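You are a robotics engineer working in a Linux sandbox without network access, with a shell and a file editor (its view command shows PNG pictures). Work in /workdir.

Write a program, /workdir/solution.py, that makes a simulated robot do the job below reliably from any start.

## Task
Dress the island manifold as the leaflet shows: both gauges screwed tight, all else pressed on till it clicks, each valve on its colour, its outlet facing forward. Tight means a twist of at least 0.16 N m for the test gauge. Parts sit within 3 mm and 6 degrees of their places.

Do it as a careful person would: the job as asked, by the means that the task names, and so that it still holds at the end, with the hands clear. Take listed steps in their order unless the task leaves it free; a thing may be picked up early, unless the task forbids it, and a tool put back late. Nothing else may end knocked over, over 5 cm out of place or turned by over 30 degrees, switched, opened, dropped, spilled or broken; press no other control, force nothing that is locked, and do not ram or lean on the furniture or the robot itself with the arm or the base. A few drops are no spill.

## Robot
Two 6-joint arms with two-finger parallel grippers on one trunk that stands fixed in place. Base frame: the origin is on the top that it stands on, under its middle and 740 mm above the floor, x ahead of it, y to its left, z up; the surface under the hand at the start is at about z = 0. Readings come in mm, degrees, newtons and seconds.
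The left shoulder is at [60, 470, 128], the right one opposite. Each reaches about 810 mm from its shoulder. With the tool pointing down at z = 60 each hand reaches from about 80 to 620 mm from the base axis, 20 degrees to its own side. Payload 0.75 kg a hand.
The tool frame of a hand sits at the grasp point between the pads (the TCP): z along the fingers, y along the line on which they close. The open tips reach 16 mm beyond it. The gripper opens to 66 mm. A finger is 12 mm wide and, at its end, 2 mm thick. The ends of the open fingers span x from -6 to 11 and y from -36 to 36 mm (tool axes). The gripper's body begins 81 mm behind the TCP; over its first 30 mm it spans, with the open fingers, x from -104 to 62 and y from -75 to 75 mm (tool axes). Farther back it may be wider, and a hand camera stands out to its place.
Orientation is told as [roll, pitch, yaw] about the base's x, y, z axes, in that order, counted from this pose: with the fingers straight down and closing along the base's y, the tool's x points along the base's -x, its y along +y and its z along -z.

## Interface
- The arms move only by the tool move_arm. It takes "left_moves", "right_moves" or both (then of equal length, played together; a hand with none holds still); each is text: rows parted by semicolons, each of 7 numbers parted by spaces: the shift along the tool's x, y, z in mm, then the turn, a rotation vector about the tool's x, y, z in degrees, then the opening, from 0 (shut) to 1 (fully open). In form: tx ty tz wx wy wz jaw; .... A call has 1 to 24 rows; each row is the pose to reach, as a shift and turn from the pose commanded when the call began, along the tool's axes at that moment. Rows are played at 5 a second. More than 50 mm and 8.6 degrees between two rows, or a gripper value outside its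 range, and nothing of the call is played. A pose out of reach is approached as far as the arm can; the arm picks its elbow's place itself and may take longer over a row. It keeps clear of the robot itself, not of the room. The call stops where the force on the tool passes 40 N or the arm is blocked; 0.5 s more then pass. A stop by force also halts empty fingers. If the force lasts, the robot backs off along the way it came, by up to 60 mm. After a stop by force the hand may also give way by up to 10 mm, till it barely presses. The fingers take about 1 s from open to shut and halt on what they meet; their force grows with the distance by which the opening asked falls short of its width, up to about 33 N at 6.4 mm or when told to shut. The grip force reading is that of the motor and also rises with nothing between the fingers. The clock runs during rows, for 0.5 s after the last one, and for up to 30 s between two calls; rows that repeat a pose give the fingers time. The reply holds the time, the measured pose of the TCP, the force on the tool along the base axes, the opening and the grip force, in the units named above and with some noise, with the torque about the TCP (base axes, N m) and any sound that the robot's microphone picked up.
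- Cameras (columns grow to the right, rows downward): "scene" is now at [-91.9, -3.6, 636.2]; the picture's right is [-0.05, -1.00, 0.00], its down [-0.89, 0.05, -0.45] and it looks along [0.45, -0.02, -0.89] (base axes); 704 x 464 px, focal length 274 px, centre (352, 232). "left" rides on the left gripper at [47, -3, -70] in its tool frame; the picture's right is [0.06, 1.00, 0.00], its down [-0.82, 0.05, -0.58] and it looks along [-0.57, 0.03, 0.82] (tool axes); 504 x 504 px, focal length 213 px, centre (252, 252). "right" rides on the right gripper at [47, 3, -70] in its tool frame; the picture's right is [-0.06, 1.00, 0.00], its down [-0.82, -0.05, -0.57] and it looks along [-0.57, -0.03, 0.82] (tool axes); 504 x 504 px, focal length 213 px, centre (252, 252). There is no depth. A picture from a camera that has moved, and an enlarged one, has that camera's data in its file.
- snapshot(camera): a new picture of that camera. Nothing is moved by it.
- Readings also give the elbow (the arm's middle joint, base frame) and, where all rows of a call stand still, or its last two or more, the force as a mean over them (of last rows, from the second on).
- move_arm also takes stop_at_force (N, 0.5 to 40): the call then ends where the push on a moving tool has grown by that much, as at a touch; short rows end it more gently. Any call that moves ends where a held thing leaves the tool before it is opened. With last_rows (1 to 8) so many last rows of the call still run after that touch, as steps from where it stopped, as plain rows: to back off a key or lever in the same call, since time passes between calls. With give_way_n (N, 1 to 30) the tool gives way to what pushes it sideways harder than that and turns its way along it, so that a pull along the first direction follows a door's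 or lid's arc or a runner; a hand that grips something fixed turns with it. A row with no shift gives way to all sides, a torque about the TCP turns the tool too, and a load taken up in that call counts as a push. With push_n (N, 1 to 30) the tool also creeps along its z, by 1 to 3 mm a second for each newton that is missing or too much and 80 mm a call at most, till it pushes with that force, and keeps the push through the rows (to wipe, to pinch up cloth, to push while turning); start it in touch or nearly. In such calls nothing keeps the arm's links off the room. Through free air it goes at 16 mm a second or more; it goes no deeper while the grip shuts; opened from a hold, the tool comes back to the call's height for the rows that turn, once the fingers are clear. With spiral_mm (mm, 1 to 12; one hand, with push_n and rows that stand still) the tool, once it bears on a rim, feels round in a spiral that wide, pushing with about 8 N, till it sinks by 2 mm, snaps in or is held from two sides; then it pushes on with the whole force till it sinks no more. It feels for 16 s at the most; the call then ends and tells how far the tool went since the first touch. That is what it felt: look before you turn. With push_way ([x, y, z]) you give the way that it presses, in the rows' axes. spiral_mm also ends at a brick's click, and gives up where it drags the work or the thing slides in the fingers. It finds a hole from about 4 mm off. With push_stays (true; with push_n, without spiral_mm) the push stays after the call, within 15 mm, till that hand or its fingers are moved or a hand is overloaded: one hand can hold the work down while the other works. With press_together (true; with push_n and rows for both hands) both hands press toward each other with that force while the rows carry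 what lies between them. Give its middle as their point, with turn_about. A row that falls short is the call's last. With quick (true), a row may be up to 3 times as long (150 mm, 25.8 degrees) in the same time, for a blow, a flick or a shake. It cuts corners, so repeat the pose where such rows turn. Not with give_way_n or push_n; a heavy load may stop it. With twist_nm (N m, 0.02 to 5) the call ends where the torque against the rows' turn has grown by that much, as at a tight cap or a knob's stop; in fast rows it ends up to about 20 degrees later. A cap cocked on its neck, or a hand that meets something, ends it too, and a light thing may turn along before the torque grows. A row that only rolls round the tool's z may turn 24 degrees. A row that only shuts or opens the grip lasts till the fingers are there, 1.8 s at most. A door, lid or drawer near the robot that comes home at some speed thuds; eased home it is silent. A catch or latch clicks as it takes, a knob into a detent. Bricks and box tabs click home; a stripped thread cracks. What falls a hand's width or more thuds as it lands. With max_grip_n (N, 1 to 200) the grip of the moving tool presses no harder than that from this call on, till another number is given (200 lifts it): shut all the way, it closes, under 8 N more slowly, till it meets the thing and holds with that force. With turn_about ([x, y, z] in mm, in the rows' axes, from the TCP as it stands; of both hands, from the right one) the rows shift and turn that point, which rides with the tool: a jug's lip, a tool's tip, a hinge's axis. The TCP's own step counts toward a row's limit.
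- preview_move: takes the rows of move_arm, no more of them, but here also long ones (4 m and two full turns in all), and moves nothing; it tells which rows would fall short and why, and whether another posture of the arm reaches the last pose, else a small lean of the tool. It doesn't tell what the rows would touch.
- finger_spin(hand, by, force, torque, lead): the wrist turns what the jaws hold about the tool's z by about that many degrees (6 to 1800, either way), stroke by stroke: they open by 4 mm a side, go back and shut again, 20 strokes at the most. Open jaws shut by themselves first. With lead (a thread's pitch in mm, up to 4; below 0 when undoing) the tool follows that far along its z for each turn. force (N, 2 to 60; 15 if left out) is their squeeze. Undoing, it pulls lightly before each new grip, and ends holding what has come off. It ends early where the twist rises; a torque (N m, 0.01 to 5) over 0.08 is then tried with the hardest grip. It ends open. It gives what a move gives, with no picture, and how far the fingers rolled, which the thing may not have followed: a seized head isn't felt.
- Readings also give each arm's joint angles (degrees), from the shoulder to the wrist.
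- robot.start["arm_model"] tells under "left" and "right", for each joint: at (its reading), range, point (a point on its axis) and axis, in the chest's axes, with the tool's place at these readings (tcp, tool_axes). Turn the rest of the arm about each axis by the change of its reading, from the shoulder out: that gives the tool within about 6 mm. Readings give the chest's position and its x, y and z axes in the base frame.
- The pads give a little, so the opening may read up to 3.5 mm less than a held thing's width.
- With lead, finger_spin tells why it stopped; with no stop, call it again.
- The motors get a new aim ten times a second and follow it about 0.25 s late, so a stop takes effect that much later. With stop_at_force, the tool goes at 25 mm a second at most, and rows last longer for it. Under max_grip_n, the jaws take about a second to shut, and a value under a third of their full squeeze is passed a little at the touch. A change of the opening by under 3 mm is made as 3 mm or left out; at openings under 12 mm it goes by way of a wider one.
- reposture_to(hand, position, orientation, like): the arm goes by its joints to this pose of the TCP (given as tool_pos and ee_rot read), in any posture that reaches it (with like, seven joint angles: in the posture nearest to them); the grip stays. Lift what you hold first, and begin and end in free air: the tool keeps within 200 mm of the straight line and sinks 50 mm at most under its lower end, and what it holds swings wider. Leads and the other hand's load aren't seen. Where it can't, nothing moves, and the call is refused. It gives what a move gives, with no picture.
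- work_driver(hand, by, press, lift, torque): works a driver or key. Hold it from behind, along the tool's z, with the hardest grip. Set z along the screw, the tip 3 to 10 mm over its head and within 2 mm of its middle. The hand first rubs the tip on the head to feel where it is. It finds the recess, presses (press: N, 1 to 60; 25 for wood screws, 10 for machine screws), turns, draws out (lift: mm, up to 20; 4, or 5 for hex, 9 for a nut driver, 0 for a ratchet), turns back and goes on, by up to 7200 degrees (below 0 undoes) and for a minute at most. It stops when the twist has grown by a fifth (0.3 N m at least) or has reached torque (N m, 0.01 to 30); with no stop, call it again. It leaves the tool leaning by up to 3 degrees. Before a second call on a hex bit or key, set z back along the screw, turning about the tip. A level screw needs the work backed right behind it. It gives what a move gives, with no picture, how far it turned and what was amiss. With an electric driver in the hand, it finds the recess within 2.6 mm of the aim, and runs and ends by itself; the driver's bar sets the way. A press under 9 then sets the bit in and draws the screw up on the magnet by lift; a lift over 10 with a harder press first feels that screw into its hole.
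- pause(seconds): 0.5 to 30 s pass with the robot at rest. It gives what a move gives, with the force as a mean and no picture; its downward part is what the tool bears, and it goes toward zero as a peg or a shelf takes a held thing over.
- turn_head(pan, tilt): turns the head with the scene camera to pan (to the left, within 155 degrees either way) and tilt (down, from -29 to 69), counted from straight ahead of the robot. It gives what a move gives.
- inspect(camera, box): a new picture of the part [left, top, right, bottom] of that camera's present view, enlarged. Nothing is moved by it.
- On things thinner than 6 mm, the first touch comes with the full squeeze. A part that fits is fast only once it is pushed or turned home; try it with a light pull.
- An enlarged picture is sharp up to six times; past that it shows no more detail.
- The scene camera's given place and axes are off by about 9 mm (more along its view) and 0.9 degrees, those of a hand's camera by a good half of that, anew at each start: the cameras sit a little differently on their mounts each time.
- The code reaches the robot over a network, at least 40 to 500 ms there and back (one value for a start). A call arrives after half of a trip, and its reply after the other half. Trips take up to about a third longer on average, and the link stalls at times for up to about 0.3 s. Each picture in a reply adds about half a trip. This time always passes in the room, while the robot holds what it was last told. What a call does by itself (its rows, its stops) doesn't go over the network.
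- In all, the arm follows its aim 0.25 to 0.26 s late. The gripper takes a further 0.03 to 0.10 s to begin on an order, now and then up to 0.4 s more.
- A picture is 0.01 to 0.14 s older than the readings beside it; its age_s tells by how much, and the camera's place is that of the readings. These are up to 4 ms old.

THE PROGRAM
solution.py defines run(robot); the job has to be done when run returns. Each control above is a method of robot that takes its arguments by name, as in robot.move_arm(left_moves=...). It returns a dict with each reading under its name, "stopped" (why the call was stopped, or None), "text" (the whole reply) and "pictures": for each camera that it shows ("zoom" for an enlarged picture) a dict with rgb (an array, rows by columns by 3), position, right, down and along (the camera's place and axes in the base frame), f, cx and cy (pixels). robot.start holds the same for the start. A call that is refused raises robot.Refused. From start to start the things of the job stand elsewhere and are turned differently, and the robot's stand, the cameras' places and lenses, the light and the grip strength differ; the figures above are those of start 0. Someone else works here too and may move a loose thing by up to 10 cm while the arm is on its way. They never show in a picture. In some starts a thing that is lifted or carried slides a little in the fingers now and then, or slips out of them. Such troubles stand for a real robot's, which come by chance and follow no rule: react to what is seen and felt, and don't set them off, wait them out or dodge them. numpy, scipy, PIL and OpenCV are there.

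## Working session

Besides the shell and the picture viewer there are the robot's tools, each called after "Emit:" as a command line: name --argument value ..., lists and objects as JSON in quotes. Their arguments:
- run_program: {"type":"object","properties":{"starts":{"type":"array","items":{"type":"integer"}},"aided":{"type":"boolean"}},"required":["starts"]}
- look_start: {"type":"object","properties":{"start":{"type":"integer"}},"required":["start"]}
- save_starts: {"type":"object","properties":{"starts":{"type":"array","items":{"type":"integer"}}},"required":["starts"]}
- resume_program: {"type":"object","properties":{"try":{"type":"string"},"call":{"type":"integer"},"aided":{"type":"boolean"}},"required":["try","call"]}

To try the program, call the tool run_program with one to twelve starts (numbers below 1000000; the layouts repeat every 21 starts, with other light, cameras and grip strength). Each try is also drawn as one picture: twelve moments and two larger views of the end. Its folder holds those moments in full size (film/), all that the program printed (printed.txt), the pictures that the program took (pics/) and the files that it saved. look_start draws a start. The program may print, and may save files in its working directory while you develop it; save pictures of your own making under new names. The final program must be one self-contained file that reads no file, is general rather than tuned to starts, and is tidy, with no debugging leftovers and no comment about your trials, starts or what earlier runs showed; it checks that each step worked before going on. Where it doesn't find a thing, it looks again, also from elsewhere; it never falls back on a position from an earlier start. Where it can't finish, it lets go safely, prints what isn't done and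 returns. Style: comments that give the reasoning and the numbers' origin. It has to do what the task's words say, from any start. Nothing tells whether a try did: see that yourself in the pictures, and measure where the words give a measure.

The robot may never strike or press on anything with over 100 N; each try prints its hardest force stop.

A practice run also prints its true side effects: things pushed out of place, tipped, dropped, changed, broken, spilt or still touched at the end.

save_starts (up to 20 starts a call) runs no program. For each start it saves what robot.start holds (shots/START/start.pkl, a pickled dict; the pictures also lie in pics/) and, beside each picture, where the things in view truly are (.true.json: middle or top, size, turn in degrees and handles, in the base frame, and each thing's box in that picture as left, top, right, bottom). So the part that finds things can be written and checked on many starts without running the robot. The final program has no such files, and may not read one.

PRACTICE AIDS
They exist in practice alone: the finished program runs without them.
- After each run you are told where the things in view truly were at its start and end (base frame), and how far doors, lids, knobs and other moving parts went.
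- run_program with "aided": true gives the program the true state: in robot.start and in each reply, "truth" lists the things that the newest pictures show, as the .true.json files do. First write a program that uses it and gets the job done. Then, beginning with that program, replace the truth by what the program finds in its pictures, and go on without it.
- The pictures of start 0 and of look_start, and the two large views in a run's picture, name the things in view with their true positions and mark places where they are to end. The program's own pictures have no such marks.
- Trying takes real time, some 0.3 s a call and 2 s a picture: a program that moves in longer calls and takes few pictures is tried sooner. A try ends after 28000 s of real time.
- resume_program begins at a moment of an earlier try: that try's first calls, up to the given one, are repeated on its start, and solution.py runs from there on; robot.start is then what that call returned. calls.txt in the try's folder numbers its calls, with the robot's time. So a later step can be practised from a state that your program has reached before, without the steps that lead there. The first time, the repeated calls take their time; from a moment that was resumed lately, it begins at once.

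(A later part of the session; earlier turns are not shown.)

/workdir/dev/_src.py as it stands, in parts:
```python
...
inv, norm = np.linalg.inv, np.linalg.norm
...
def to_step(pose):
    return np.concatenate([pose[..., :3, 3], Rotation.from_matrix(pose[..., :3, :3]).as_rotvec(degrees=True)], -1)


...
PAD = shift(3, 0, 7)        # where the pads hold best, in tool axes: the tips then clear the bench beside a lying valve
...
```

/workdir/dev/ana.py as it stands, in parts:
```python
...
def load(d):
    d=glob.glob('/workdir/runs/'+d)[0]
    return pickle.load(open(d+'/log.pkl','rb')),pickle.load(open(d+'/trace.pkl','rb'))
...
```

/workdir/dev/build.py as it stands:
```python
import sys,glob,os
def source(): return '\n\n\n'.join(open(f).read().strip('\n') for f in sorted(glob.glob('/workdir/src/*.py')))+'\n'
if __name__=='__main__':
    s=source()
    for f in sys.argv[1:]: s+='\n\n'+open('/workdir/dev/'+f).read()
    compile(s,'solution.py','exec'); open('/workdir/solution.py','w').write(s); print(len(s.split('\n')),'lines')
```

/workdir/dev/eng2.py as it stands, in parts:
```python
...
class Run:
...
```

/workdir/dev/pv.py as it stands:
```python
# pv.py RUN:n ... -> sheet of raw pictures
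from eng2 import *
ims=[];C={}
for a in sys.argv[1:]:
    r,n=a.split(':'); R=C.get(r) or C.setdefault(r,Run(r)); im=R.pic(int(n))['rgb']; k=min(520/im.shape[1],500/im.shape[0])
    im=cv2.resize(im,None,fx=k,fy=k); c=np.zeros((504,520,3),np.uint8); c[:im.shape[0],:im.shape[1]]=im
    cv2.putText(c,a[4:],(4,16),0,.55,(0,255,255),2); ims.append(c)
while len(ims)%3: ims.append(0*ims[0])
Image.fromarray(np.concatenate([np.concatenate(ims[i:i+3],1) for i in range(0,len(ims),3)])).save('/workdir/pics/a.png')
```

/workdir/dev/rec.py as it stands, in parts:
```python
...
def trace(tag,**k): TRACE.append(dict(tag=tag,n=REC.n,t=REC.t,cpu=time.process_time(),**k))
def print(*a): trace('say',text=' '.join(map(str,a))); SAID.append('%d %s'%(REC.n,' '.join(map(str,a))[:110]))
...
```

Emit:
run_program --starts '[46,47,48,49,50,51,52,55,59,60,63,83]'

```text
start 46: the program ran to its end; ended at 1844 s after 889 calls; force stops 0; side effects: none; picture: runs/032_start46/film.png
truly, at the start (base frame, mm): red banded valve middle [101.0, 79.0, 12.0], turned 158.0 degrees; red handwheel middle [64.0, -68.0, 10.0], turned -171.0 degrees; yellow banded valve middle [196.0, 475.0, 12.0], turned -137.0 degrees; red handwheel middle [432.0, -6.0, 10.0], turned 155.0 degrees; blue banded valve middle [169.0, 11.0, 12.0], turned -177.0 degrees; blue handwheel middle [158.0, -94.0, 10.0], turned 104.0 degrees; green banded valve middle [293.0, 351.0, 12.0], turned -12.0 degrees; blue handwheel middle [100.0, -268.0, 10.0], turned 56.0 degrees; white banded valve middle [135.0, 250.0, 12.0], turned -81.0 degrees; blue handwheel middle [401.0, -255.0, 10.0], turned 144.0 degrees; test gauge middle [304.0, -242.0, 25.0], turned -175.0 degrees; water hammer arrester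 middle [450.0, 127.0, 13.0], turned -81.0 degrees; red supply pipe middle [446.0, 334.0, 61.0], turned -104.0 degrees; test gauge middle [320.0, -327.0, 25.0], turned 7.0 degrees; water hammer arrester middle [366.0, -485.0, 13.0], turned 30.0 degrees; blue supply pipe middle [432.0, 280.0, 61.0], turned -104.0 degrees
truly, at the end (base frame, mm): red banded valve middle [355.0, -25.0, 98.0], turned -89.0 degrees; red handwheel middle [362.0, -25.0, 128.0], turned 109.0 degrees; yellow banded valve middle [355.0, -85.0, 98.0], turned -89.0 degrees; red handwheel middle [362.0, -85.0, 128.0], turned 42.0 degrees; blue banded valve middle [271.0, -25.0, 98.0], turned -90.0 degrees; blue handwheel middle [278.0, -86.0, 128.0], turned -120.0 degrees; green banded valve middle [271.0, -85.0, 98.0], turned -90.0 degrees; blue handwheel middle [278.0, -145.0, 128.0], turned 139.0 degrees; white banded valve middle [271.0, -145.0, 98.0], turned -90.0 degrees; blue handwheel middle [278.0, -25.0, 128.0], turned -141.0 degrees; test gauge middle [362.0, 100.0, 91.0], turned 60.0 degrees; water hammer arrester middle [362.0, 35.0, 113.0], turned 160.0 degrees; red supply pipe middle [362.0, 160.0, 121.0], turned 107.0 degrees; test gauge middle [278.0, 100.0, 91.0], turned -66.0 degrees; water hammer arrester middle [278.0, 35.0, 113.0], turned -78.0 degrees; blue supply pipe middle [278.0, 160.0, 121.0], turned 121.0 degrees
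889 The manifold is dressed.
calls 889 pics 254 sim 1844 cpu 228 real 1795

start 47: the program ran to its end; ended at 1430 s after 852 calls; force stops 0; side effects: none; picture: runs/032_start47/film.png
truly, at the start (base frame, mm): red banded valve middle [326.0, 421.0, 12.0], turned 144.0 degrees; red handwheel middle [330.0, -271.0, 10.0], turned 33.0 degrees; yellow banded valve middle [176.0, 241.0, 12.0], turned 86.0 degrees; red handwheel middle [203.0, -133.0, 10.0], turned -136.0 degrees; blue banded valve middle [193.0, 464.0, 12.0], turned -71.0 degrees; blue handwheel middle [263.0, -266.0, 10.0], turned -101.0 degrees; green banded valve middle [80.0, 259.0, 12.0], turned -41.0 degrees; blue handwheel middle [432.0, -425.0, 10.0], turned 85.0 degrees; white banded valve middle [100.0, 85.0, 12.0], turned -106.0 degrees; blue handwheel middle [448.0, -212.0, 10.0], turned -108.0 degrees; test gauge middle [189.0, 51.0, 25.0], turned 93.0 degrees; water hammer arrester middle [522.0, 356.0, 13.0], turned -105.0 degrees; red supply pipe middle [408.0, 292.0, 61.0], turned -101.0 degrees; test gauge middle [246.0, -448.0, 25.0], turned 158.0 degrees; water hammer arrester middle [97.0, -335.0, 13.0], turned -24.0 degrees; blue supply pipe middle [397.0, 237.0, 61.0], turned -101.0 degrees
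truly, at the end (base frame, mm): red banded valve middle [355.0, -25.0, 98.0], turned -91.0 degrees; red handwheel middle [361.0, -26.0, 128.0], turned -59.0 degrees; yellow banded valve middle [355.0, -85.0, 98.0], turned -90.0 degrees; red handwheel middle [362.0, -86.0, 128.0], turned -53.0 degrees; blue banded valve middle [271.0, -25.0, 98.0], turned -90.0 degrees; blue handwheel middle [278.0, -85.0, 128.0], turned 4.0 degrees; green banded valve middle [271.0, -85.0, 98.0], turned -91.0 degrees; blue handwheel middle [278.0, -25.0, 128.0], turned -133.0 degrees; white banded valve middle [271.0, -145.0, 98.0], turned -91.0 degrees; blue handwheel middle [278.0, -145.0, 128.0], turned 42.0 degrees; test gauge middle [362.0, 100.0, 91.0], turned 42.0 degrees; water hammer arrester middle [362.0, 35.0, 113.0], turned -32.0 degrees; red supply pipe middle [362.0, 160.0, 121.0], turned -109.0 degrees; test gauge middle [278.0, 100.0, 91.0], turned -178.0 degrees; water hammer arrester middle [278.0, 35.0, 113.0], turned 120.0 degrees; blue supply pipe middle [278.0, 160.0, 121.0], turned 118.0 degrees
852 The manifold is dressed.
calls 852 pics 246 sim 1430 cpu 198 real 1519

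start 48: the program ran to its end; ended at 1657 s after 922 calls; force stops 0; side effects: none; picture: runs/032_start48/film.png
truly, at the start (base frame, mm): red banded valve middle [194.0, 249.0, 12.0], turned 63.0 degrees; red handwheel middle [147.0, -316.0, 10.0], turned -160.0 degrees; yellow banded valve middle [220.0, 119.0, 32.0], turned 47.0 degrees; red handwheel middle [255.0, -397.0, 10.0], turned 9.0 degrees; blue banded valve middle [435.0, 122.0, 12.0], turned 116.0 degrees; blue handwheel middle [196.0, -178.0, 10.0], turned -27.0 degrees; green banded valve middle [535.0, 263.0, 12.0], turned -172.0 degrees; blue handwheel middle [183.0, -404.0, 10.0], turned 77.0 degrees; white banded valve middle [199.0, 359.0, 12.0], turned 169.0 degrees; blue handwheel middle [139.0, -104.0, 10.0], turned -135.0 degrees; test gauge middle [438.0, -45.0, 25.0], turned 162.0 degrees; water hammer arrester middle [297.0, 250.0, 13.0], turned -30.0 degrees; red supply pipe middle [422.0, 355.0, 61.0], turned -69.0 degrees; test gauge middle [471.0, -284.0, 25.0], turned -164.0 degrees; water hammer arrester middle [296.0, -267.0, 13.0], turned 52.0 degrees; blue supply pipe middle [442.0, 303.0, 61.0], turned -69.0 degrees
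truly, at the end (base frame, mm): red banded valve middle [355.0, -25.0, 98.0], turned -90.0 degrees; red handwheel middle [360.0, -86.0, 128.0], turned -19.0 degrees; yellow banded valve middle [354.0, -84.0, 98.0], turned -100.0 degrees; red handwheel middle [362.0, -25.0, 128.0], turned -89.0 degrees; blue banded valve middle [271.0, -25.0, 98.0], turned -89.0 degrees; blue handwheel middle [278.0, -85.0, 128.0], turned 114.0 degrees; green banded valve middle [271.0, -85.0, 98.0], turned -89.0 degrees; blue handwheel middle [278.0, -145.0, 128.0], turned -134.0 degrees; white banded valve middle [271.0, -145.0, 98.0], turned -92.0 degrees; blue handwheel middle [278.0, -25.0, 128.0], turned 118.0 degrees; test gauge middle [278.0, 100.0, 91.0], turned 103.0 degrees; water hammer arrester middle [278.0, 35.0, 113.0], turned -72.0 degrees; red supply pipe middle [362.0, 160.0, 121.0], turned -62.0 degrees; test gauge middle [362.0, 100.0, 91.0], turned 153.0 degrees; water hammer arrester middle [362.0, 35.0, 113.0], turned 166.0 degrees; blue supply pipe middle [278.0, 160.0, 121.0], turned -31.0 degrees
922 The manifold is dressed.
calls 922 pics 259 sim 1657 cpu 233 real 1725

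start 49: the program ran to its end; ended at 1668 s after 915 calls; force stops 0; side effects: none; picture: runs/032_start49/film.png
truly, at the start (base frame, mm): red banded valve middle [275.0, 244.0, 12.0], turned 60.0 degrees; red handwheel middle [407.0, -471.0, 10.0], turned 29.0 degrees; yellow banded valve middle [145.0, 67.0, 12.0], turned -95.0 degrees; red handwheel middle [487.0, -206.0, 10.0], turned -112.0 degrees; blue banded valve middle [38.0, 249.0, 12.0], turned -27.0 degrees; blue handwheel middle [308.0, -441.0, 10.0], turned 148.0 degrees; green banded valve middle [223.0, 505.0, 12.0], turned -110.0 degrees; blue handwheel middle [428.0, -186.0, 10.0], turned -9.0 degrees; white banded valve middle [558.0, 369.0, 12.0], turned 81.0 degrees; blue handwheel middle [390.0, -363.0, 10.0], turned -119.0 degrees; test gauge middle [78.0, -96.0, 25.0], turned 32.0 degrees; water hammer arrester middle [400.0, 153.0, 13.0], turned 132.0 degrees; red supply pipe middle [384.0, 306.0, 61.0], turned -70.0 degrees; test gauge middle [395.0, -90.0, 25.0], turned 62.0 degrees; water hammer arrester middle [334.0, -291.0, 13.0], turned -88.0 degrees; blue supply pipe middle [403.0, 253.0, 61.0], turned -70.0 degrees
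truly, at the end (base frame, mm): red banded valve middle [304.0, -25.0, 98.0], turned -90.0 degrees; red handwheel middle [311.0, -25.0, 128.0], turned 171.0 degrees; yellow banded valve middle [304.0, -85.0, 98.0], turned -91.0 degrees; red handwheel middle [311.0, -85.0, 128.0], turned -134.0 degrees; blue banded valve middle [221.0, -25.0, 98.0], turned -90.0 degrees; blue handwheel middle [228.0, -85.0, 128.0], turned -77.0 degrees; green banded valve middle [221.0, -85.0, 98.0], turned -90.0 degrees; blue handwheel middle [228.0, -145.0, 128.0], turned 158.0 degrees; white banded valve middle [221.0, -145.0, 98.0], turned -89.0 degrees; blue handwheel middle [228.0, -25.0, 128.0], turned 7.0 degrees; test gauge middle [312.0, 100.0, 91.0], turned 32.0 degrees; water hammer arrester middle [228.0, 35.0, 113.0], turned -59.0 degrees; red supply pipe middle [312.0, 160.0, 121.0], turned -123.0 degrees; test gauge middle [228.0, 100.0, 91.0], turned 141.0 degrees; water hammer arrester middle [312.0, 35.0, 113.0], turned -74.0 degrees; blue supply pipe middle [228.0, 160.0, 121.0], turned 164.0 degrees
915 The manifold is dressed.
calls 915 pics 257 sim 1668 cpu 225 real 1725

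start 50: the program ran to its end; ended at 1614 s after 924 calls; force stops 0; side effects: none; picture: runs/032_start50/film.png
truly, at the start (base frame, mm): red banded valve middle [311.0, 238.0, 12.0], turned -123.0 degrees; red handwheel middle [115.0, -155.0, 10.0], turned 24.0 degrees; yellow banded valve middle [177.0, 200.0, 12.0], turned -149.0 degrees; red handwheel middle [443.0, -30.0, 10.0], turned -1.0 degrees; blue banded valve middle [238.0, 410.0, 12.0], turned 124.0 degrees; blue handwheel middle [461.0, -420.0, 10.0], turned 34.0 degrees; green banded valve middle [492.0, 431.0, 12.0], turned 77.0 degrees; blue handwheel middle [205.0, -514.0, 10.0], turned 90.0 degrees; white banded valve middle [454.0, 112.0, 12.0], turned -156.0 degrees; blue handwheel middle [276.0, -276.0, 10.0], turned 132.0 degrees; test gauge middle [355.0, -328.0, 25.0], turned -89.0 degrees; water hammer arrester middle [446.0, 217.0, 13.0], turned 69.0 degrees; red supply pipe middle [355.0, 375.0, 61.0], turned -117.0 degrees; test gauge middle [128.0, -236.0, 25.0], turned 178.0 degrees; water hammer arrester middle [448.0, -193.0, 13.0], turned -68.0 degrees; blue supply pipe middle [329.0, 325.0, 61.0], turned -117.0 degrees
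truly, at the end (base frame, mm): red banded valve middle [355.0, -25.0, 98.0], turned -90.0 degrees; red handwheel middle [362.0, -25.0, 128.0], turned -119.0 degrees; yellow banded valve middle [355.0, -85.0, 98.0], turned -89.0 degrees; red handwheel middle [362.0, -85.0, 128.0], turned -8.0 degrees; blue banded valve middle [271.0, -25.0, 98.0], turned -90.0 degrees; blue handwheel middle [278.0, -25.0, 128.0], turned 176.0 degrees; green banded valve middle [271.0, -85.0, 98.0], turned -92.0 degrees; blue handwheel middle [278.0, -145.0, 128.0], turned -66.0 degrees; white banded valve middle [271.0, -145.0, 98.0], turned -89.0 degrees; blue handwheel middle [278.0, -86.0, 128.0], turned -133.0 degrees; test gauge middle [278.0, 100.0, 91.0], turned 23.0 degrees; water hammer arrester middle [362.0, 35.0, 113.0], turned 174.0 degrees; red supply pipe middle [362.0, 160.0, 121.0], turned 70.0 degrees; test gauge middle [362.0, 100.0, 91.0], turned 44.0 degrees; water hammer arrester middle [278.0, 35.0, 113.0], turned -98.0 degrees; blue supply pipe middle [278.0, 160.0, 121.0], turned -81.0 degrees
55 back gauge: the right arm was stopped: stopped in row 5 (right hand): the held thing left the tool; the comman
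380 front arrester: the right arm was stopped: stopped in row 5 (right hand): the held thing left the tool; the co
924 The manifold is dressed.
calls 924 pics 266 sim 1614 cpu 228 real 1689

start 51: the program ran to its end; ended at 1591 s after 937 calls; force stops 0; side effects: none; picture: runs/032_start51/film.png
truly, at the start (base frame, mm): red banded valve middle [370.0, 243.0, 12.0], turned 175.0 degrees; red handwheel middle [238.0, -362.0, 10.0], turned -110.0 degrees; yellow banded valve middle [297.0, 459.0, 12.0], turned -66.0 degrees; red handwheel middle [435.0, -193.0, 10.0], turned -143.0 degrees; blue banded valve middle [265.0, 375.0, 12.0], turned 62.0 degrees; blue handwheel middle [115.0, -229.0, 10.0], turned -39.0 degrees; green banded valve middle [120.0, 170.0, 12.0], turned -154.0 degrees; blue handwheel middle [346.0, -449.0, 10.0], turned -8.0 degrees; white banded valve middle [442.0, 81.0, 12.0], turned 108.0 degrees; blue handwheel middle [125.0, -40.0, 10.0], turned -159.0 degrees; test gauge middle [532.0, -375.0, 25.0], turned -91.0 degrees; water hammer arrester middle [164.0, 310.0, 13.0], turned 98.0 degrees; red supply pipe middle [405.0, 391.0, 61.0], turned -54.0 degrees; test gauge middle [301.0, -260.0, 25.0], turned 158.0 degrees; water hammer arrester middle [459.0, -288.0, 13.0], turned 168.0 degrees; blue supply pipe middle [438.0, 346.0, 61.0], turned -54.0 degrees
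truly, at the end (base frame, mm): red banded valve middle [354.0, -25.0, 98.0], turned -89.0 degrees; red handwheel middle [360.0, -26.0, 128.0], turned 56.0 degrees; yellow banded valve middle [355.0, -85.0, 98.0], turned -90.0 degrees; red handwheel middle [362.0, -85.0, 128.0], turned 6.0 degrees; blue banded valve middle [271.0, -25.0, 98.0], turned -90.0 degrees; blue handwheel middle [277.0, -146.0, 128.0], turned 36.0 degrees; green banded valve middle [271.0, -85.0, 98.0], turned -92.0 degrees; blue handwheel middle [278.0, -25.0, 128.0], turned 127.0 degrees; white banded valve middle [270.0, -146.0, 98.0], turned -90.0 degrees; blue handwheel middle [278.0, -85.0, 128.0], turned 29.0 degrees; test gauge middle [362.0, 100.0, 91.0], turned 168.0 degrees; water hammer arrester middle [278.0, 35.0, 113.0], turned -134.0 degrees; red supply pipe middle [362.0, 160.0, 121.0], turned -113.0 degrees; test gauge middle [278.0, 100.0, 91.0], turned -135.0 degrees; water hammer arrester middle [362.0, 35.0, 113.0], turned -73.0 degrees; blue supply pipe middle [278.0, 160.0, 121.0], turned 134.0 degrees
84 back gauge: the right arm was stopped: stopped in row 5 (right hand): the held thing left the tool; the comman
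116 back gauge: the left arm was stopped: stopped in row 9 (left hand): the held thing left the tool; the commande
648 front green valve: the left arm was stopped: stopped in row 5 (left hand): the held thing left the tool; the c
937 The manifold is dressed.
calls 937 pics 272 sim 1591 cpu 242 real 1718

start 52: the program ran to its end; ended at 1842 s after 903 calls; force stops 0; side effects: none; picture: runs/032_start52/film.png
truly, at the start (base frame, mm): red banded valve middle [500.0, 213.0, 12.0], turned 66.0 degrees; red handwheel middle [82.0, -211.0, 10.0], turned -90.0 degrees; yellow banded valve middle [129.0, 234.0, 12.0], turned -164.0 degrees; red handwheel middle [199.0, -261.0, 10.0], turned -28.0 degrees; blue banded valve middle [247.0, 446.0, 12.0], turned 176.0 degrees; blue handwheel middle [9.0, -112.0, 10.0], turned 106.0 degrees; green banded valve middle [144.0, 23.0, 12.0], turned 106.0 degrees; blue handwheel middle [366.0, -330.0, 10.0], turned 154.0 degrees; white banded valve middle [324.0, 350.0, 12.0], turned -158.0 degrees; blue handwheel middle [142.0, -193.0, 10.0], turned 152.0 degrees; test gauge middle [284.0, -421.0, 25.0], turned 0.0 degrees; water hammer arrester middle [258.0, 180.0, 13.0], turned 173.0 degrees; red supply pipe middle [385.0, 266.0, 61.0], turned -121.0 degrees; test gauge middle [292.0, -275.0, 25.0], turned -149.0 degrees; water hammer arrester middle [249.0, -554.0, 13.0], turned -29.0 degrees; blue supply pipe middle [357.0, 217.0, 61.0], turned -121.0 degrees
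truly, at the end (base frame, mm): red banded valve middle [305.0, -75.0, 98.0], turned -89.0 degrees; red handwheel middle [311.0, -76.0, 128.0], turned 60.0 degrees; yellow banded valve middle [305.0, -135.0, 98.0], turned -91.0 degrees; red handwheel middle [312.0, -135.0, 128.0], turned 9.0 degrees; blue banded valve middle [221.0, -75.0, 98.0], turned -91.0 degrees; blue handwheel middle [228.0, -135.0, 128.0], turned -46.0 degrees; green banded valve middle [221.0, -135.0, 98.0], turned -89.0 degrees; blue handwheel middle [228.0, -75.0, 128.0], turned -148.0 degrees; white banded valve middle [221.0, -195.0, 98.0], turned -88.0 degrees; blue handwheel middle [228.0, -195.0, 128.0], turned -52.0 degrees; test gauge middle [228.0, 50.0, 91.0], turned -161.0 degrees; water hammer arrester middle [228.0, -15.0, 113.0], turned -92.0 degrees; red supply pipe middle [312.0, 110.0, 121.0], turned 83.0 degrees; test gauge middle [312.0, 50.0, 91.0], turned 77.0 degrees; water hammer arrester middle [312.0, -15.0, 113.0], turned -75.0 degrees; blue supply pipe middle [228.0, 110.0, 121.0], turned 74.0 degrees
903 The manifold is dressed.
calls 903 pics 250 sim 1842 cpu 227 real 1802

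start 55: the program ran to its end; ended at 1568 s after 920 calls; force stops 0; side effects: none; picture: runs/032_start55/film.png
truly, at the start (base frame, mm): red banded valve middle [590.0, 307.0, 12.0], turned -117.0 degrees; red handwheel middle [78.0, -186.0, 10.0], turned 164.0 degrees; yellow banded valve middle [440.0, 154.0, 12.0], turned 106.0 degrees; red handwheel middle [441.0, -93.0, 10.0], turned -69.0 degrees; blue banded valve middle [154.0, 268.0, 12.0], turned -4.0 degrees; blue handwheel middle [234.0, -339.0, 10.0], turned -178.0 degrees; green banded valve middle [136.0, 91.0, 12.0], turned 111.0 degrees; blue handwheel middle [280.0, -434.0, 10.0], turned 3.0 degrees; white banded valve middle [227.0, 534.0, 12.0], turned -21.0 degrees; blue handwheel middle [172.0, -17.0, 10.0], turned -169.0 degrees; test gauge middle [150.0, -169.0, 25.0], turned -16.0 degrees; water hammer arrester middle [498.0, 304.0, 13.0], turned 57.0 degrees; red supply pipe middle [366.0, 296.0, 61.0], turned -112.0 degrees; test gauge middle [296.0, -233.0, 25.0], turned 20.0 degrees; water hammer arrester middle [516.0, -270.0, 13.0], turned -112.0 degrees; blue supply pipe middle [344.0, 244.0, 61.0], turned -112.0 degrees
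truly, at the end (base frame, mm): red banded valve middle [354.0, -25.0, 98.0], turned -89.0 degrees; red handwheel middle [361.0, -25.0, 128.0], turned -114.0 degrees; yellow banded valve middle [355.0, -85.0, 98.0], turned -90.0 degrees; red handwheel middle [362.0, -85.0, 128.0], turned 53.0 degrees; blue banded valve middle [271.0, -25.0, 98.0], turned -89.0 degrees; blue handwheel middle [278.0, -85.0, 128.0], turned -56.0 degrees; green banded valve middle [271.0, -85.0, 98.0], turned -91.0 degrees; blue handwheel middle [278.0, -25.0, 128.0], turned 122.0 degrees; white banded valve middle [271.0, -146.0, 99.0], turned -90.0 degrees; blue handwheel middle [278.0, -147.0, 128.0], turned -35.0 degrees; test gauge middle [362.0, 100.0, 91.0], turned -131.0 degrees; water hammer arrester middle [278.0, 35.0, 113.0], turned 178.0 degrees; red supply pipe middle [362.0, 160.0, 121.0], turned 75.0 degrees; test gauge middle [278.0, 100.0, 91.0], turned -12.0 degrees; water hammer arrester middle [362.0, 35.0, 113.0], turned -76.0 degrees; blue supply pipe middle [278.0, 160.0, 121.0], turned 66.0 degrees
280 back cap: the right arm was stopped: stopped in row 5 (right hand): the held thing left the tool; the commande
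657 front white valve: the left arm was stopped: stopped in row 5 (left hand): the held thing left the tool; the c
920 The manifold is dressed.
calls 920 pics 257 sim 1568 cpu 219 real 1680

start 59: the program ran to its end; ended at 1649 s after 896 calls; force stops 0; side effects: none; picture: runs/032_start59/film.png
truly, at the start (base frame, mm): red banded valve middle [512.0, 302.0, 12.0], turned -142.0 degrees; red handwheel middle [75.0, -265.0, 10.0], turned -17.0 degrees; yellow banded valve middle [225.0, 446.0, 12.0], turned -158.0 degrees; red handwheel middle [207.0, -81.0, 10.0], turned -49.0 degrees; blue banded valve middle [137.0, 157.0, 12.0], turned 122.0 degrees; blue handwheel middle [387.0, -494.0, 10.0], turned 75.0 degrees; green banded valve middle [162.0, 335.0, 12.0], turned -163.0 degrees; blue handwheel middle [151.0, -326.0, 10.0], turned 51.0 degrees; white banded valve middle [481.0, 428.0, 12.0], turned 9.0 degrees; blue handwheel middle [286.0, -432.0, 10.0], turned 74.0 degrees; test gauge middle [396.0, -262.0, 25.0], turned -87.0 degrees; water hammer arrester middle [300.0, 337.0, 13.0], turned -99.0 degrees; red supply pipe middle [405.0, 324.0, 61.0], turned -85.0 degrees; test gauge middle [437.0, -159.0, 25.0], turned 176.0 degrees; water hammer arrester middle [266.0, -211.0, 13.0], turned 12.0 degrees; blue supply pipe middle [410.0, 268.0, 61.0], turned -85.0 degrees
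truly, at the end (base frame, mm): red banded valve middle [354.0, -25.0, 98.0], turned -89.0 degrees; red handwheel middle [361.0, -26.0, 128.0], turned 86.0 degrees; yellow banded valve middle [355.0, -85.0, 98.0], turned -91.0 degrees; red handwheel middle [362.0, -85.0, 128.0], turned -41.0 degrees; blue banded valve middle [271.0, -25.0, 98.0], turned -90.0 degrees; blue handwheel middle [278.0, -25.0, 128.0], turned -129.0 degrees; green banded valve middle [271.0, -85.0, 98.0], turned -89.0 degrees; blue handwheel middle [278.0, -145.0, 128.0], turned -23.0 degrees; white banded valve middle [271.0, -145.0, 98.0], turned -87.0 degrees; blue handwheel middle [278.0, -85.0, 128.0], turned -148.0 degrees; test gauge middle [278.0, 100.0, 91.0], turned -25.0 degrees; water hammer arrester middle [362.0, 35.0, 113.0], turned 8.0 degrees; red supply pipe middle [362.0, 160.0, 121.0], turned -99.0 degrees; test gauge middle [362.0, 100.0, 91.0], turned -59.0 degrees; water hammer arrester middle [278.0, 35.0, 113.0], turned 32.0 degrees; blue supply pipe middle [278.0, 160.0, 121.0], turned 149.0 degrees
896 The manifold is dressed.
calls 896 pics 258 sim 1649 cpu 211 real 1694

start 60: the program ran to its end; ended at 1763 s after 930 calls; force stops 0; side effects: none; picture: runs/032_start60/film.png
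truly, at the start (base frame, mm): red banded valve middle [520.0, 299.0, 12.0], turned -115.0 degrees; red handwheel middle [272.0, -395.0, 10.0], turned -134.0 degrees; yellow banded valve middle [245.0, 250.0, 12.0], turned 116.0 degrees; red handwheel middle [284.0, -279.0, 10.0], turned 26.0 degrees; blue banded valve middle [434.0, 205.0, 12.0], turned 123.0 degrees; blue handwheel middle [107.0, -307.0, 10.0], turned -142.0 degrees; green banded valve middle [162.0, 55.0, 12.0], turned -143.0 degrees; blue handwheel middle [199.0, -519.0, 10.0], turned -81.0 degrees; white banded valve middle [293.0, 450.0, 12.0], turned -44.0 degrees; blue handwheel middle [349.0, -228.0, 10.0], turned 56.0 degrees; test gauge middle [485.0, -343.0, 25.0], turned 4.0 degrees; water hammer arrester middle [93.0, 261.0, 13.0], turned 92.0 degrees; red supply pipe middle [405.0, 418.0, 61.0], turned -68.0 degrees; test gauge middle [211.0, -167.0, 25.0], turned -79.0 degrees; water hammer arrester middle [368.0, -360.0, 13.0], turned -129.0 degrees; blue supply pipe middle [426.0, 366.0, 61.0], turned -68.0 degrees
truly, at the end (base frame, mm): red banded valve middle [355.0, -25.0, 98.0], turned -89.0 degrees; red handwheel middle [362.0, -85.0, 128.0], turned -22.0 degrees; yellow banded valve middle [355.0, -85.0, 98.0], turned -90.0 degrees; red handwheel middle [362.0, -25.0, 128.0], turned 147.0 degrees; blue banded valve middle [271.0, -25.0, 98.0], turned -90.0 degrees; blue handwheel middle [278.0, -85.0, 128.0], turned 7.0 degrees; green banded valve middle [271.0, -85.0, 98.0], turned -90.0 degrees; blue handwheel middle [278.0, -145.0, 128.0], turned 114.0 degrees; white banded valve middle [271.0, -145.0, 98.0], turned -92.0 degrees; blue handwheel middle [278.0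, -25.0, 128.0], turned 19.0 degrees; test gauge middle [278.0, 100.0, 91.0], turned -121.0 degrees; water hammer arrester middle [278.0, 35.0, 113.0], turned 180.0 degrees; red supply pipe middle [362.0, 160.0, 121.0], turned -113.0 degrees; test gauge middle [362.0, 100.0, 91.0], turned 147.0 degrees; water hammer arrester middle [362.0, 35.0, 113.0], turned -76.0 degrees; blue supply pipe middle [278.0, 160.0, 121.0], turned -89.0 degrees
930 The manifold is dressed.
calls 930 pics 257 sim 1763 cpu 228 real 1755

start 63: the program ran to its end; ended at 1698 s after 880 calls; force stops 0; side effects: none; picture: runs/032_start63/film.png
truly, at the start (base frame, mm): red banded valve middle [196.0, 140.0, 12.0], turned 121.0 degrees; red handwheel middle [361.0, -358.0, 10.0], turned 97.0 degrees; yellow banded valve middle [199.0, 319.0, 12.0], turned 101.0 degrees; red handwheel middle [200.0, -312.0, 10.0], turned -168.0 degrees; blue banded valve middle [565.0, 450.0, 12.0], turned -124.0 degrees; blue handwheel middle [435.0, -336.0, 10.0], turned 113.0 degrees; green banded valve middle [335.0, 238.0, 12.0], turned -119.0 degrees; blue handwheel middle [235.0, -384.0, 10.0], turned 101.0 degrees; white banded valve middle [448.0, 151.0, 12.0], turned 79.0 degrees; blue handwheel middle [123.0, -93.0, 10.0], turned 165.0 degrees; water hammer arrester middle [275.0, 421.0, 13.0], turned 43.0 degrees; red supply pipe middle [507.0, 348.0, 61.0], turned -105.0 degrees; test gauge middle [301.0, -214.0, 25.0], turned -82.0 degrees; water hammer arrester middle [450.0, -202.0, 13.0], turned -105.0 degrees; blue supply pipe middle [493.0, 294.0, 61.0], turned -105.0 degrees; brass stop end middle [338.0, -291.0, 16.0], turned -135.0 degrees
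truly, at the end (base frame, mm): red banded valve middle [355.0, -25.0, 98.0], turned -90.0 degrees; red handwheel middle [362.0, -25.0, 128.0], turned -138.0 degrees; yellow banded valve middle [355.0, -85.0, 98.0], turned -91.0 degrees; red handwheel middle [361.0, -85.0, 128.0], turned -108.0 degrees; blue banded valve middle [271.0, -25.0, 98.0], turned -89.0 degrees; blue handwheel middle [278.0, -25.0, 128.0], turned -125.0 degrees; green banded valve middle [271.0, -85.0, 98.0], turned -93.0 degrees; blue handwheel middle [278.0, -145.0, 128.0], turned 23.0 degrees; white banded valve middle [271.0, -145.0, 98.0], turned -90.0 degrees; blue handwheel middle [278.0, -85.0, 128.0], turned 77.0 degrees; test gauge middle [278.0, 100.0, 91.0], turned -71.0 degrees; water hammer arrester middle [362.0, 35.0, 113.0], turned 76.0 degrees; red supply pipe middle [362.0, 160.0, 121.0], turned 133.0 degrees; test gauge middle [362.0, 100.0, 91.0], turned 91.0 degrees; water hammer arrester middle [278.0, 35.0, 113.0], turned -164.0 degrees; blue supply pipe middle [278.0, 160.0, 121.0], turned -119.0 degrees
511 front blue valve: the left arm was stopped: stopped in row 4 (left hand): the held thing left the tool; the co
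880 The manifold is dressed.
calls 880 pics 250 sim 1698 cpu 216 real 1687

start 83: the program ran to its end; ended at 2000 s after 956 calls; force stops 0; side effects: none; picture: runs/032_start83/film.png
truly, at the start (base frame, mm): red banded valve middle [329.0, 420.0, 12.0], turned -156.0 degrees; red handwheel middle [427.0, -442.0, 10.0], turned -69.0 degrees; yellow banded valve middle [195.0, -2.0, 12.0], turned 86.0 degrees; red handwheel middle [364.0, -305.0, 10.0], turned 127.0 degrees; blue banded valve middle [156.0, 177.0, 12.0], turned -156.0 degrees; blue handwheel middle [213.0, -451.0, 10.0], turned 34.0 degrees; green banded valve middle [102.0, 69.0, 12.0], turned -129.0 degrees; blue handwheel middle [362.0, -229.0, 10.0], turned -73.0 degrees; white banded valve middle [223.0, 423.0, 12.0], turned -129.0 degrees; blue handwheel middle [429.0, 72.0, 10.0], turned -34.0 degrees; test gauge middle [266.0, -266.0, 25.0], turned 19.0 degrees; water hammer arrester middle [-4.0, 228.0, 13.0], turned 112.0 degrees; red supply pipe middle [453.0, 377.0, 61.0], turned -101.0 degrees; test gauge middle [184.0, -149.0, 25.0], turned -174.0 degrees; water hammer arrester middle [116.0, -181.0, 13.0], turned 79.0 degrees; blue supply pipe middle [443.0, 322.0, 61.0], turned -101.0 degrees
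truly, at the end (base frame, mm): red banded valve middle [355.0, -25.0, 98.0], turned -90.0 degrees; red handwheel middle [362.0, -25.0, 128.0], turned -115.0 degrees; yellow banded valve middle [355.0, -85.0, 98.0], turned -90.0 degrees; red handwheel middle [362.0, -85.0, 128.0], turned -143.0 degrees; blue banded valve middle [271.0, -25.0, 98.0], turned -89.0 degrees; blue handwheel middle [277.0, -86.0, 128.0], turned -160.0 degrees; green banded valve middle [271.0, -85.0, 98.0], turned -93.0 degrees; blue handwheel middle [278.0, -25.0, 128.0], turned -102.0 degrees; white banded valve middle [271.0, -145.0, 98.0], turned -90.0 degrees; blue handwheel middle [278.0, -145.0, 128.0], turned -130.0 degrees; test gauge middle [278.0, 100.0, 91.0], turned -85.0 degrees; water hammer arrester middle [278.0, 35.0, 113.0], turned -61.0 degrees; red supply pipe middle [362.0, 160.0, 121.0], turned 72.0 degrees; test gauge middle [362.0, 100.0, 91.0], turned 115.0 degrees; water hammer arrester middle [362.0, 35.0, 113.0], turned 179.0 degrees; blue supply pipe middle [278.0, 160.0, 121.0], turned -68.0 degrees
956 The manifold is dressed.
calls 956 pics 271 sim 2000 cpu 270 real 1914
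```

```bash
cd /workdir/dev; export OMP_NUM_THREADS=1 OPENBLAS_NUM_THREADS=1; python3 ana.py 032_start48 | grep -i "yellow\|red hand\|SAY" | cut -c1-150; python3 - <<'E'
import pickle,numpy as np
def show(run,kind):
    T=pickle.load(open(f'/workdir/runs/{run}/trace.pkl','rb')); on=False
    for t in T:
        if t['tag']=='do': on= t['what'] in('fit_part','turn_seated','press_on_top') and kind in (str(t['args'][:1])+t['kind'])
        if on and t['tag'] in('do','press','seated','say','hover','entered','straighten') or (t['tag']=='seated' and t['kind']==kind):
            print(t['n'],t['tag'],*[f"{k}={(np.round(v,1).tolist() if isinstance(v,(np.ndarray,list,float)) else str(v)[:30])}" for k,v in t.items() if k in('what','kind','push','miss','force','clicks','text','share','count','lead','left')])
show('032_start48','yellow valve'); print(); show('032_start55','white valve')
E
```

```text
509  924 take yellow valve [223, 120, 32] ('left', 75) | calls 15 pics 3 sim 36 cpu 3
524  959 set_down yellow valve [224, 121, 32]  | calls 7 pics 1 sim 15 cpu 1
531  975 take yellow valve [140, 226, 32] ('left', 29) | calls 10 pics 3 sim 16 cpu 1
541  991 fit_part yellow valve [140, 226, 32]  | calls 32 pics 8 sim 52 cpu 8
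743 1362 take red handwheel [255, -401, 10] ('right', 14) | calls 10 pics 3 sim 20 cpu 1
753 1382 fit_part red handwheel [255, -401, 10]  | calls 24 pics 8 sim 36 cpu 7
777 1418 take red handwheel [149, -319, 10] ('right', 14) | calls 11 pics 3 sim 20 cpu 1
788 1438 fit_part red handwheel [148, -318, 10]  | calls 26 pics 8 sim 37 cpu 9
922 SAY The manifold is dressed. | calls 0 pics 0
541 do what=fit_part kind=yellow valve
546 hover miss=[-0.8, 0.4, 23.4, 1.5, -1.1, -0.0]
551 hover miss=[0.1, -0.0, 1.6, 0.3, -0.6, -0.2]
554 entered miss=[0.5, -0.0, -4.3, -0.3, -0.5, 1.1] force=[7.2, -13.2, 1.6] push=0
555 press push=6 miss=[-0.7, 0.4, 13.0] force=[8.3, -18.2, 6.9] clicks=0
556 press push=10 miss=[-0.7, 0.4, 11.3] force=[1.5, -0.5, 3.3] clicks=0
557 press push=14 miss=[-1.1, 1.2, 8.1] force=[4.8, -8.9, 8.2] clicks=0
558 press push=18 miss=[-1.0, 1.1, 7.0] force=[-0.8, 2.0, 10.2] clicks=0
559 press push=22 miss=[-0.8, 1.2, 6.6] force=[0.2, 4.5, 12.1] clicks=0
560 press push=26 miss=[-0.8, 1.3, 6.6] force=[-1.2, 5.9, 14.8] clicks=0
561 press push=30 miss=[-0.5, 1.4, 6.3] force=[3.7, -6.5, 21.9] clicks=0
562 press push=34 miss=[-0.4, 1.5, 6.3] force=[-2.3, 7.8, 19.4] clicks=0
563 press push=38 miss=[-0.3, 1.7, 5.8] force=[2.4, -4.5, 25.9] clicks=0
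564 press push=42 miss=[-0.2, 1.9, 5.7] force=[-3.4, 10.6, 23.2] clicks=0
565 press push=46 miss=[-0.1, 2.3, 4.5] force=[-0.5, 6.1, 25.7] clicks=0
566 press push=50 miss=[-0.1, 2.4, 4.3] force=[-2.8, 12.3, 26.6] clicks=0
567 press push=54 miss=[-0.9, 3.3, -3.5] force=[-2.3, 7.1, 29.3] clicks=0
568 press push=58 miss=[-1.2, 3.4, -4.7] force=[-4.7, 15.3, 30.4] clicks=0
573 seated kind=yellow valve share=0.4 count=45 miss=[-0.0, -0.0, -0.3, 0.6, 1.0, -0.2]
788 do what=fit_part kind=red handwheel
793 hover miss=[-0.4, -2.6, 20.8, -0.1, -2.4, -0.0]
798 hover miss=[0.4, 0.1, -0.4, 0.3, 0.9, 0.1]
801 entered miss=[0.5, -0.6, -6.3, 1.4, 1.0, -44.9] force=[0.8, -0.1, 2.6] push=0
802 press push=6 miss=[-0.4, 1.1, 0.1] force=[1.8, 6.0, 12.0] clicks=0
803 press push=10 miss=[-0.4, 1.1, 0.1] force=[2.3, 4.1, 15.9] clicks=0
804 press push=14 miss=[-0.5, 0.8, -0.6] force=[4.7, 7.2, 16.5] clicks=0
805 press push=18 miss=[-0.8, 0.3, -0.7] force=[-1.2, -2.5, 15.5] clicks=0
806 press push=22 miss=[-0.8, 0.2, -0.6] force=[0.8, -0.2, 18.9] clicks=0
807 press push=26 miss=[-0.8, 0.0, -0.7] force=[-0.7, -3.6, 19.6] clicks=0
808 press push=30 miss=[-0.8, 0.0, -0.7] force=[-2.5, -4.0, 20.6] clicks=0
809 press push=34 miss=[-0.2, 0.0, -1.7] force=[2.2, 0.0, 24.8] clicks=1
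814 seated kind=red handwheel share=0.9 count=116 miss=[0.2, 0.7, -1.7, 0.1, 0.4, -0.0]

689 do what=fit_part kind=white valve
693 hover miss=[-2.6, -3.2, 14.2, -1.4, 1.8, -2.1]
698 hover miss=[-0.6, 0.1, 1.0, -0.3, 0.1, -0.4]
703 entered miss=[1.4, -0.3, -3.4, -0.5, -0.6, 0.8] force=[1.2, 0.4, 3.1] push=0
704 press push=6 miss=[-1.2, -0.2, 14.1] force=[0.5, -0.4, 6.7] clicks=0
705 press push=10 miss=[-1.4, 0.4, 8.3] force=[1.1, 1.1, 9.1] clicks=0
706 press push=14 miss=[-1.5, 0.1, 5.9] force=[-1.1, -0.2, 14.7] clicks=0
707 press push=18 miss=[-1.5, 0.3, 1.1] force=[2.4, 2.4, 15.7] clicks=1
712 seated kind=white valve share=0.8 count=255 miss=[-0.2, 0.1, 0.2, 0.2, 1.3, 0.2]
897 do what=fit_part kind=blue handwheel
901 hover miss=[-0.4, 0.5, 18.2, -3.6, 1.6, 0.4]
905 hover miss=[0.7, 1.1, 2.0, 1.7, -1.7, -0.3]
909 entered miss=[-0.8, 0.3, -4.5, -0.5, 1.1, -60.2] force=[-0.3, 0.3, 4.4] push=0
910 press push=6 miss=[0.8, -0.3, 1.6] force=[-5.5, -5.8, 3.5] clicks=0
911 press push=10 miss=[1.9, -0.1, 0.9] force=[-0.9, -3.7, 10.0] clicks=0
912 press push=14 miss=[1.9, -0.1, 0.8] force=[3.0, 3.3, 17.8] clicks=0
913 press push=18 miss=[1.2, -0.0, -0.6] force=[2.9, 3.1, 19.7] clicks=1
918 seated kind=blue handwheel share=1.0 count=267 miss=[0.3, 1.3, -0.2, -2.0, 1.4, 0.0]
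920 say text=The manifold is dressed.
```

```bash
cd /workdir/dev; export OMP_NUM_THREADS=1 OPENBLAS_NUM_THREADS=1; python3 - <<'E'
from eng2 import *
R=Run('032_start48')
for n in range(564,576):
    e=R.L[n-1]; print(n,e['name'],e['stack'][-3:],e.get('heard'),e.get('left_tool_pos'),e.get('left_ee_rot'),e.get('left_finger_gap'))
t=[t for t in R.T if t['tag']=='seated' and t['n']==573][0]; print(t['doubt'],t['votes'])
t=[t for t in R.T if t['tag']=='held' and t['n']==554][0]; print(to_step(t['grip']),to_step(inv(t['grip'])@PAD), (inv(t['grip'])@PAD)[:3,3])
E
python3 pv.py 032_start48:553 032_start48:554 032_start48:572 032_start48:573 032_start48:813 032_start48:814
```

```text
564 move_arm ['press', 'advance', 'send'] None [367.3, -69.1, 115.0] [-3.5, 28.6, 149.8] 20.0
565 move_arm ['press', 'advance', 'send'] None [367.3, -68.7, 113.8] [-3.4, 28.4, 149.9] 20.0
566 move_arm ['press', 'advance', 'send'] None [367.3, -68.6, 113.7] [-3.5, 28.3, 150.1] 20.0
567 move_arm ['press', 'advance', 'send'] None [366.4, -67.6, 106.1] [-3.4, 27.4, 151.3] 20.0
568 move_arm ['press', 'advance', 'send'] None [366.1, -67.5, 104.9] [-3.4, 27.1, 151.5] 19.5
569 move_arm ['ease_off', 'follow', 'send'] snap [365.0, -69.4, 102.7] [-3.5, 28.1, 149.8] 19.5
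570 move_arm ['let_go', 'set_jaw', 'send'] None [366.4, -72.4, 103.8] [-3.3, 29.0, 149.0] 31.5
571 move_arm ['slide', 'follow', 'send'] None [345.2, -60.0, 139.0] [-3.8, 28.8, 148.8] 31.5
572 snapshot ['check_seated', 'sight_seat', 'look'] None None None None
573 inspect ['check_seated', 'sight_seat', 'look_scene'] None None None None
574 reposture_to ['reach_for', 'travel', 'sync'] None [344.9, -59.9, 140.0] [-3.7, 28.8, 148.8] 31.5
575 move_arm ['travel', 'follow', 'send'] None [224.3, 9.9, 162.2] [15.6, 6.3, -148.5] 41.5
[0.67 0.67 1.45 0.73 0.83 1.06] 0.8353355526924133
[-21.17  -0.13  44.73  42.07 144.05  11.76] [  -1.21    0.81   44.78  -42.07 -144.05  -11.76] [-1.21  0.81 44.78]
```

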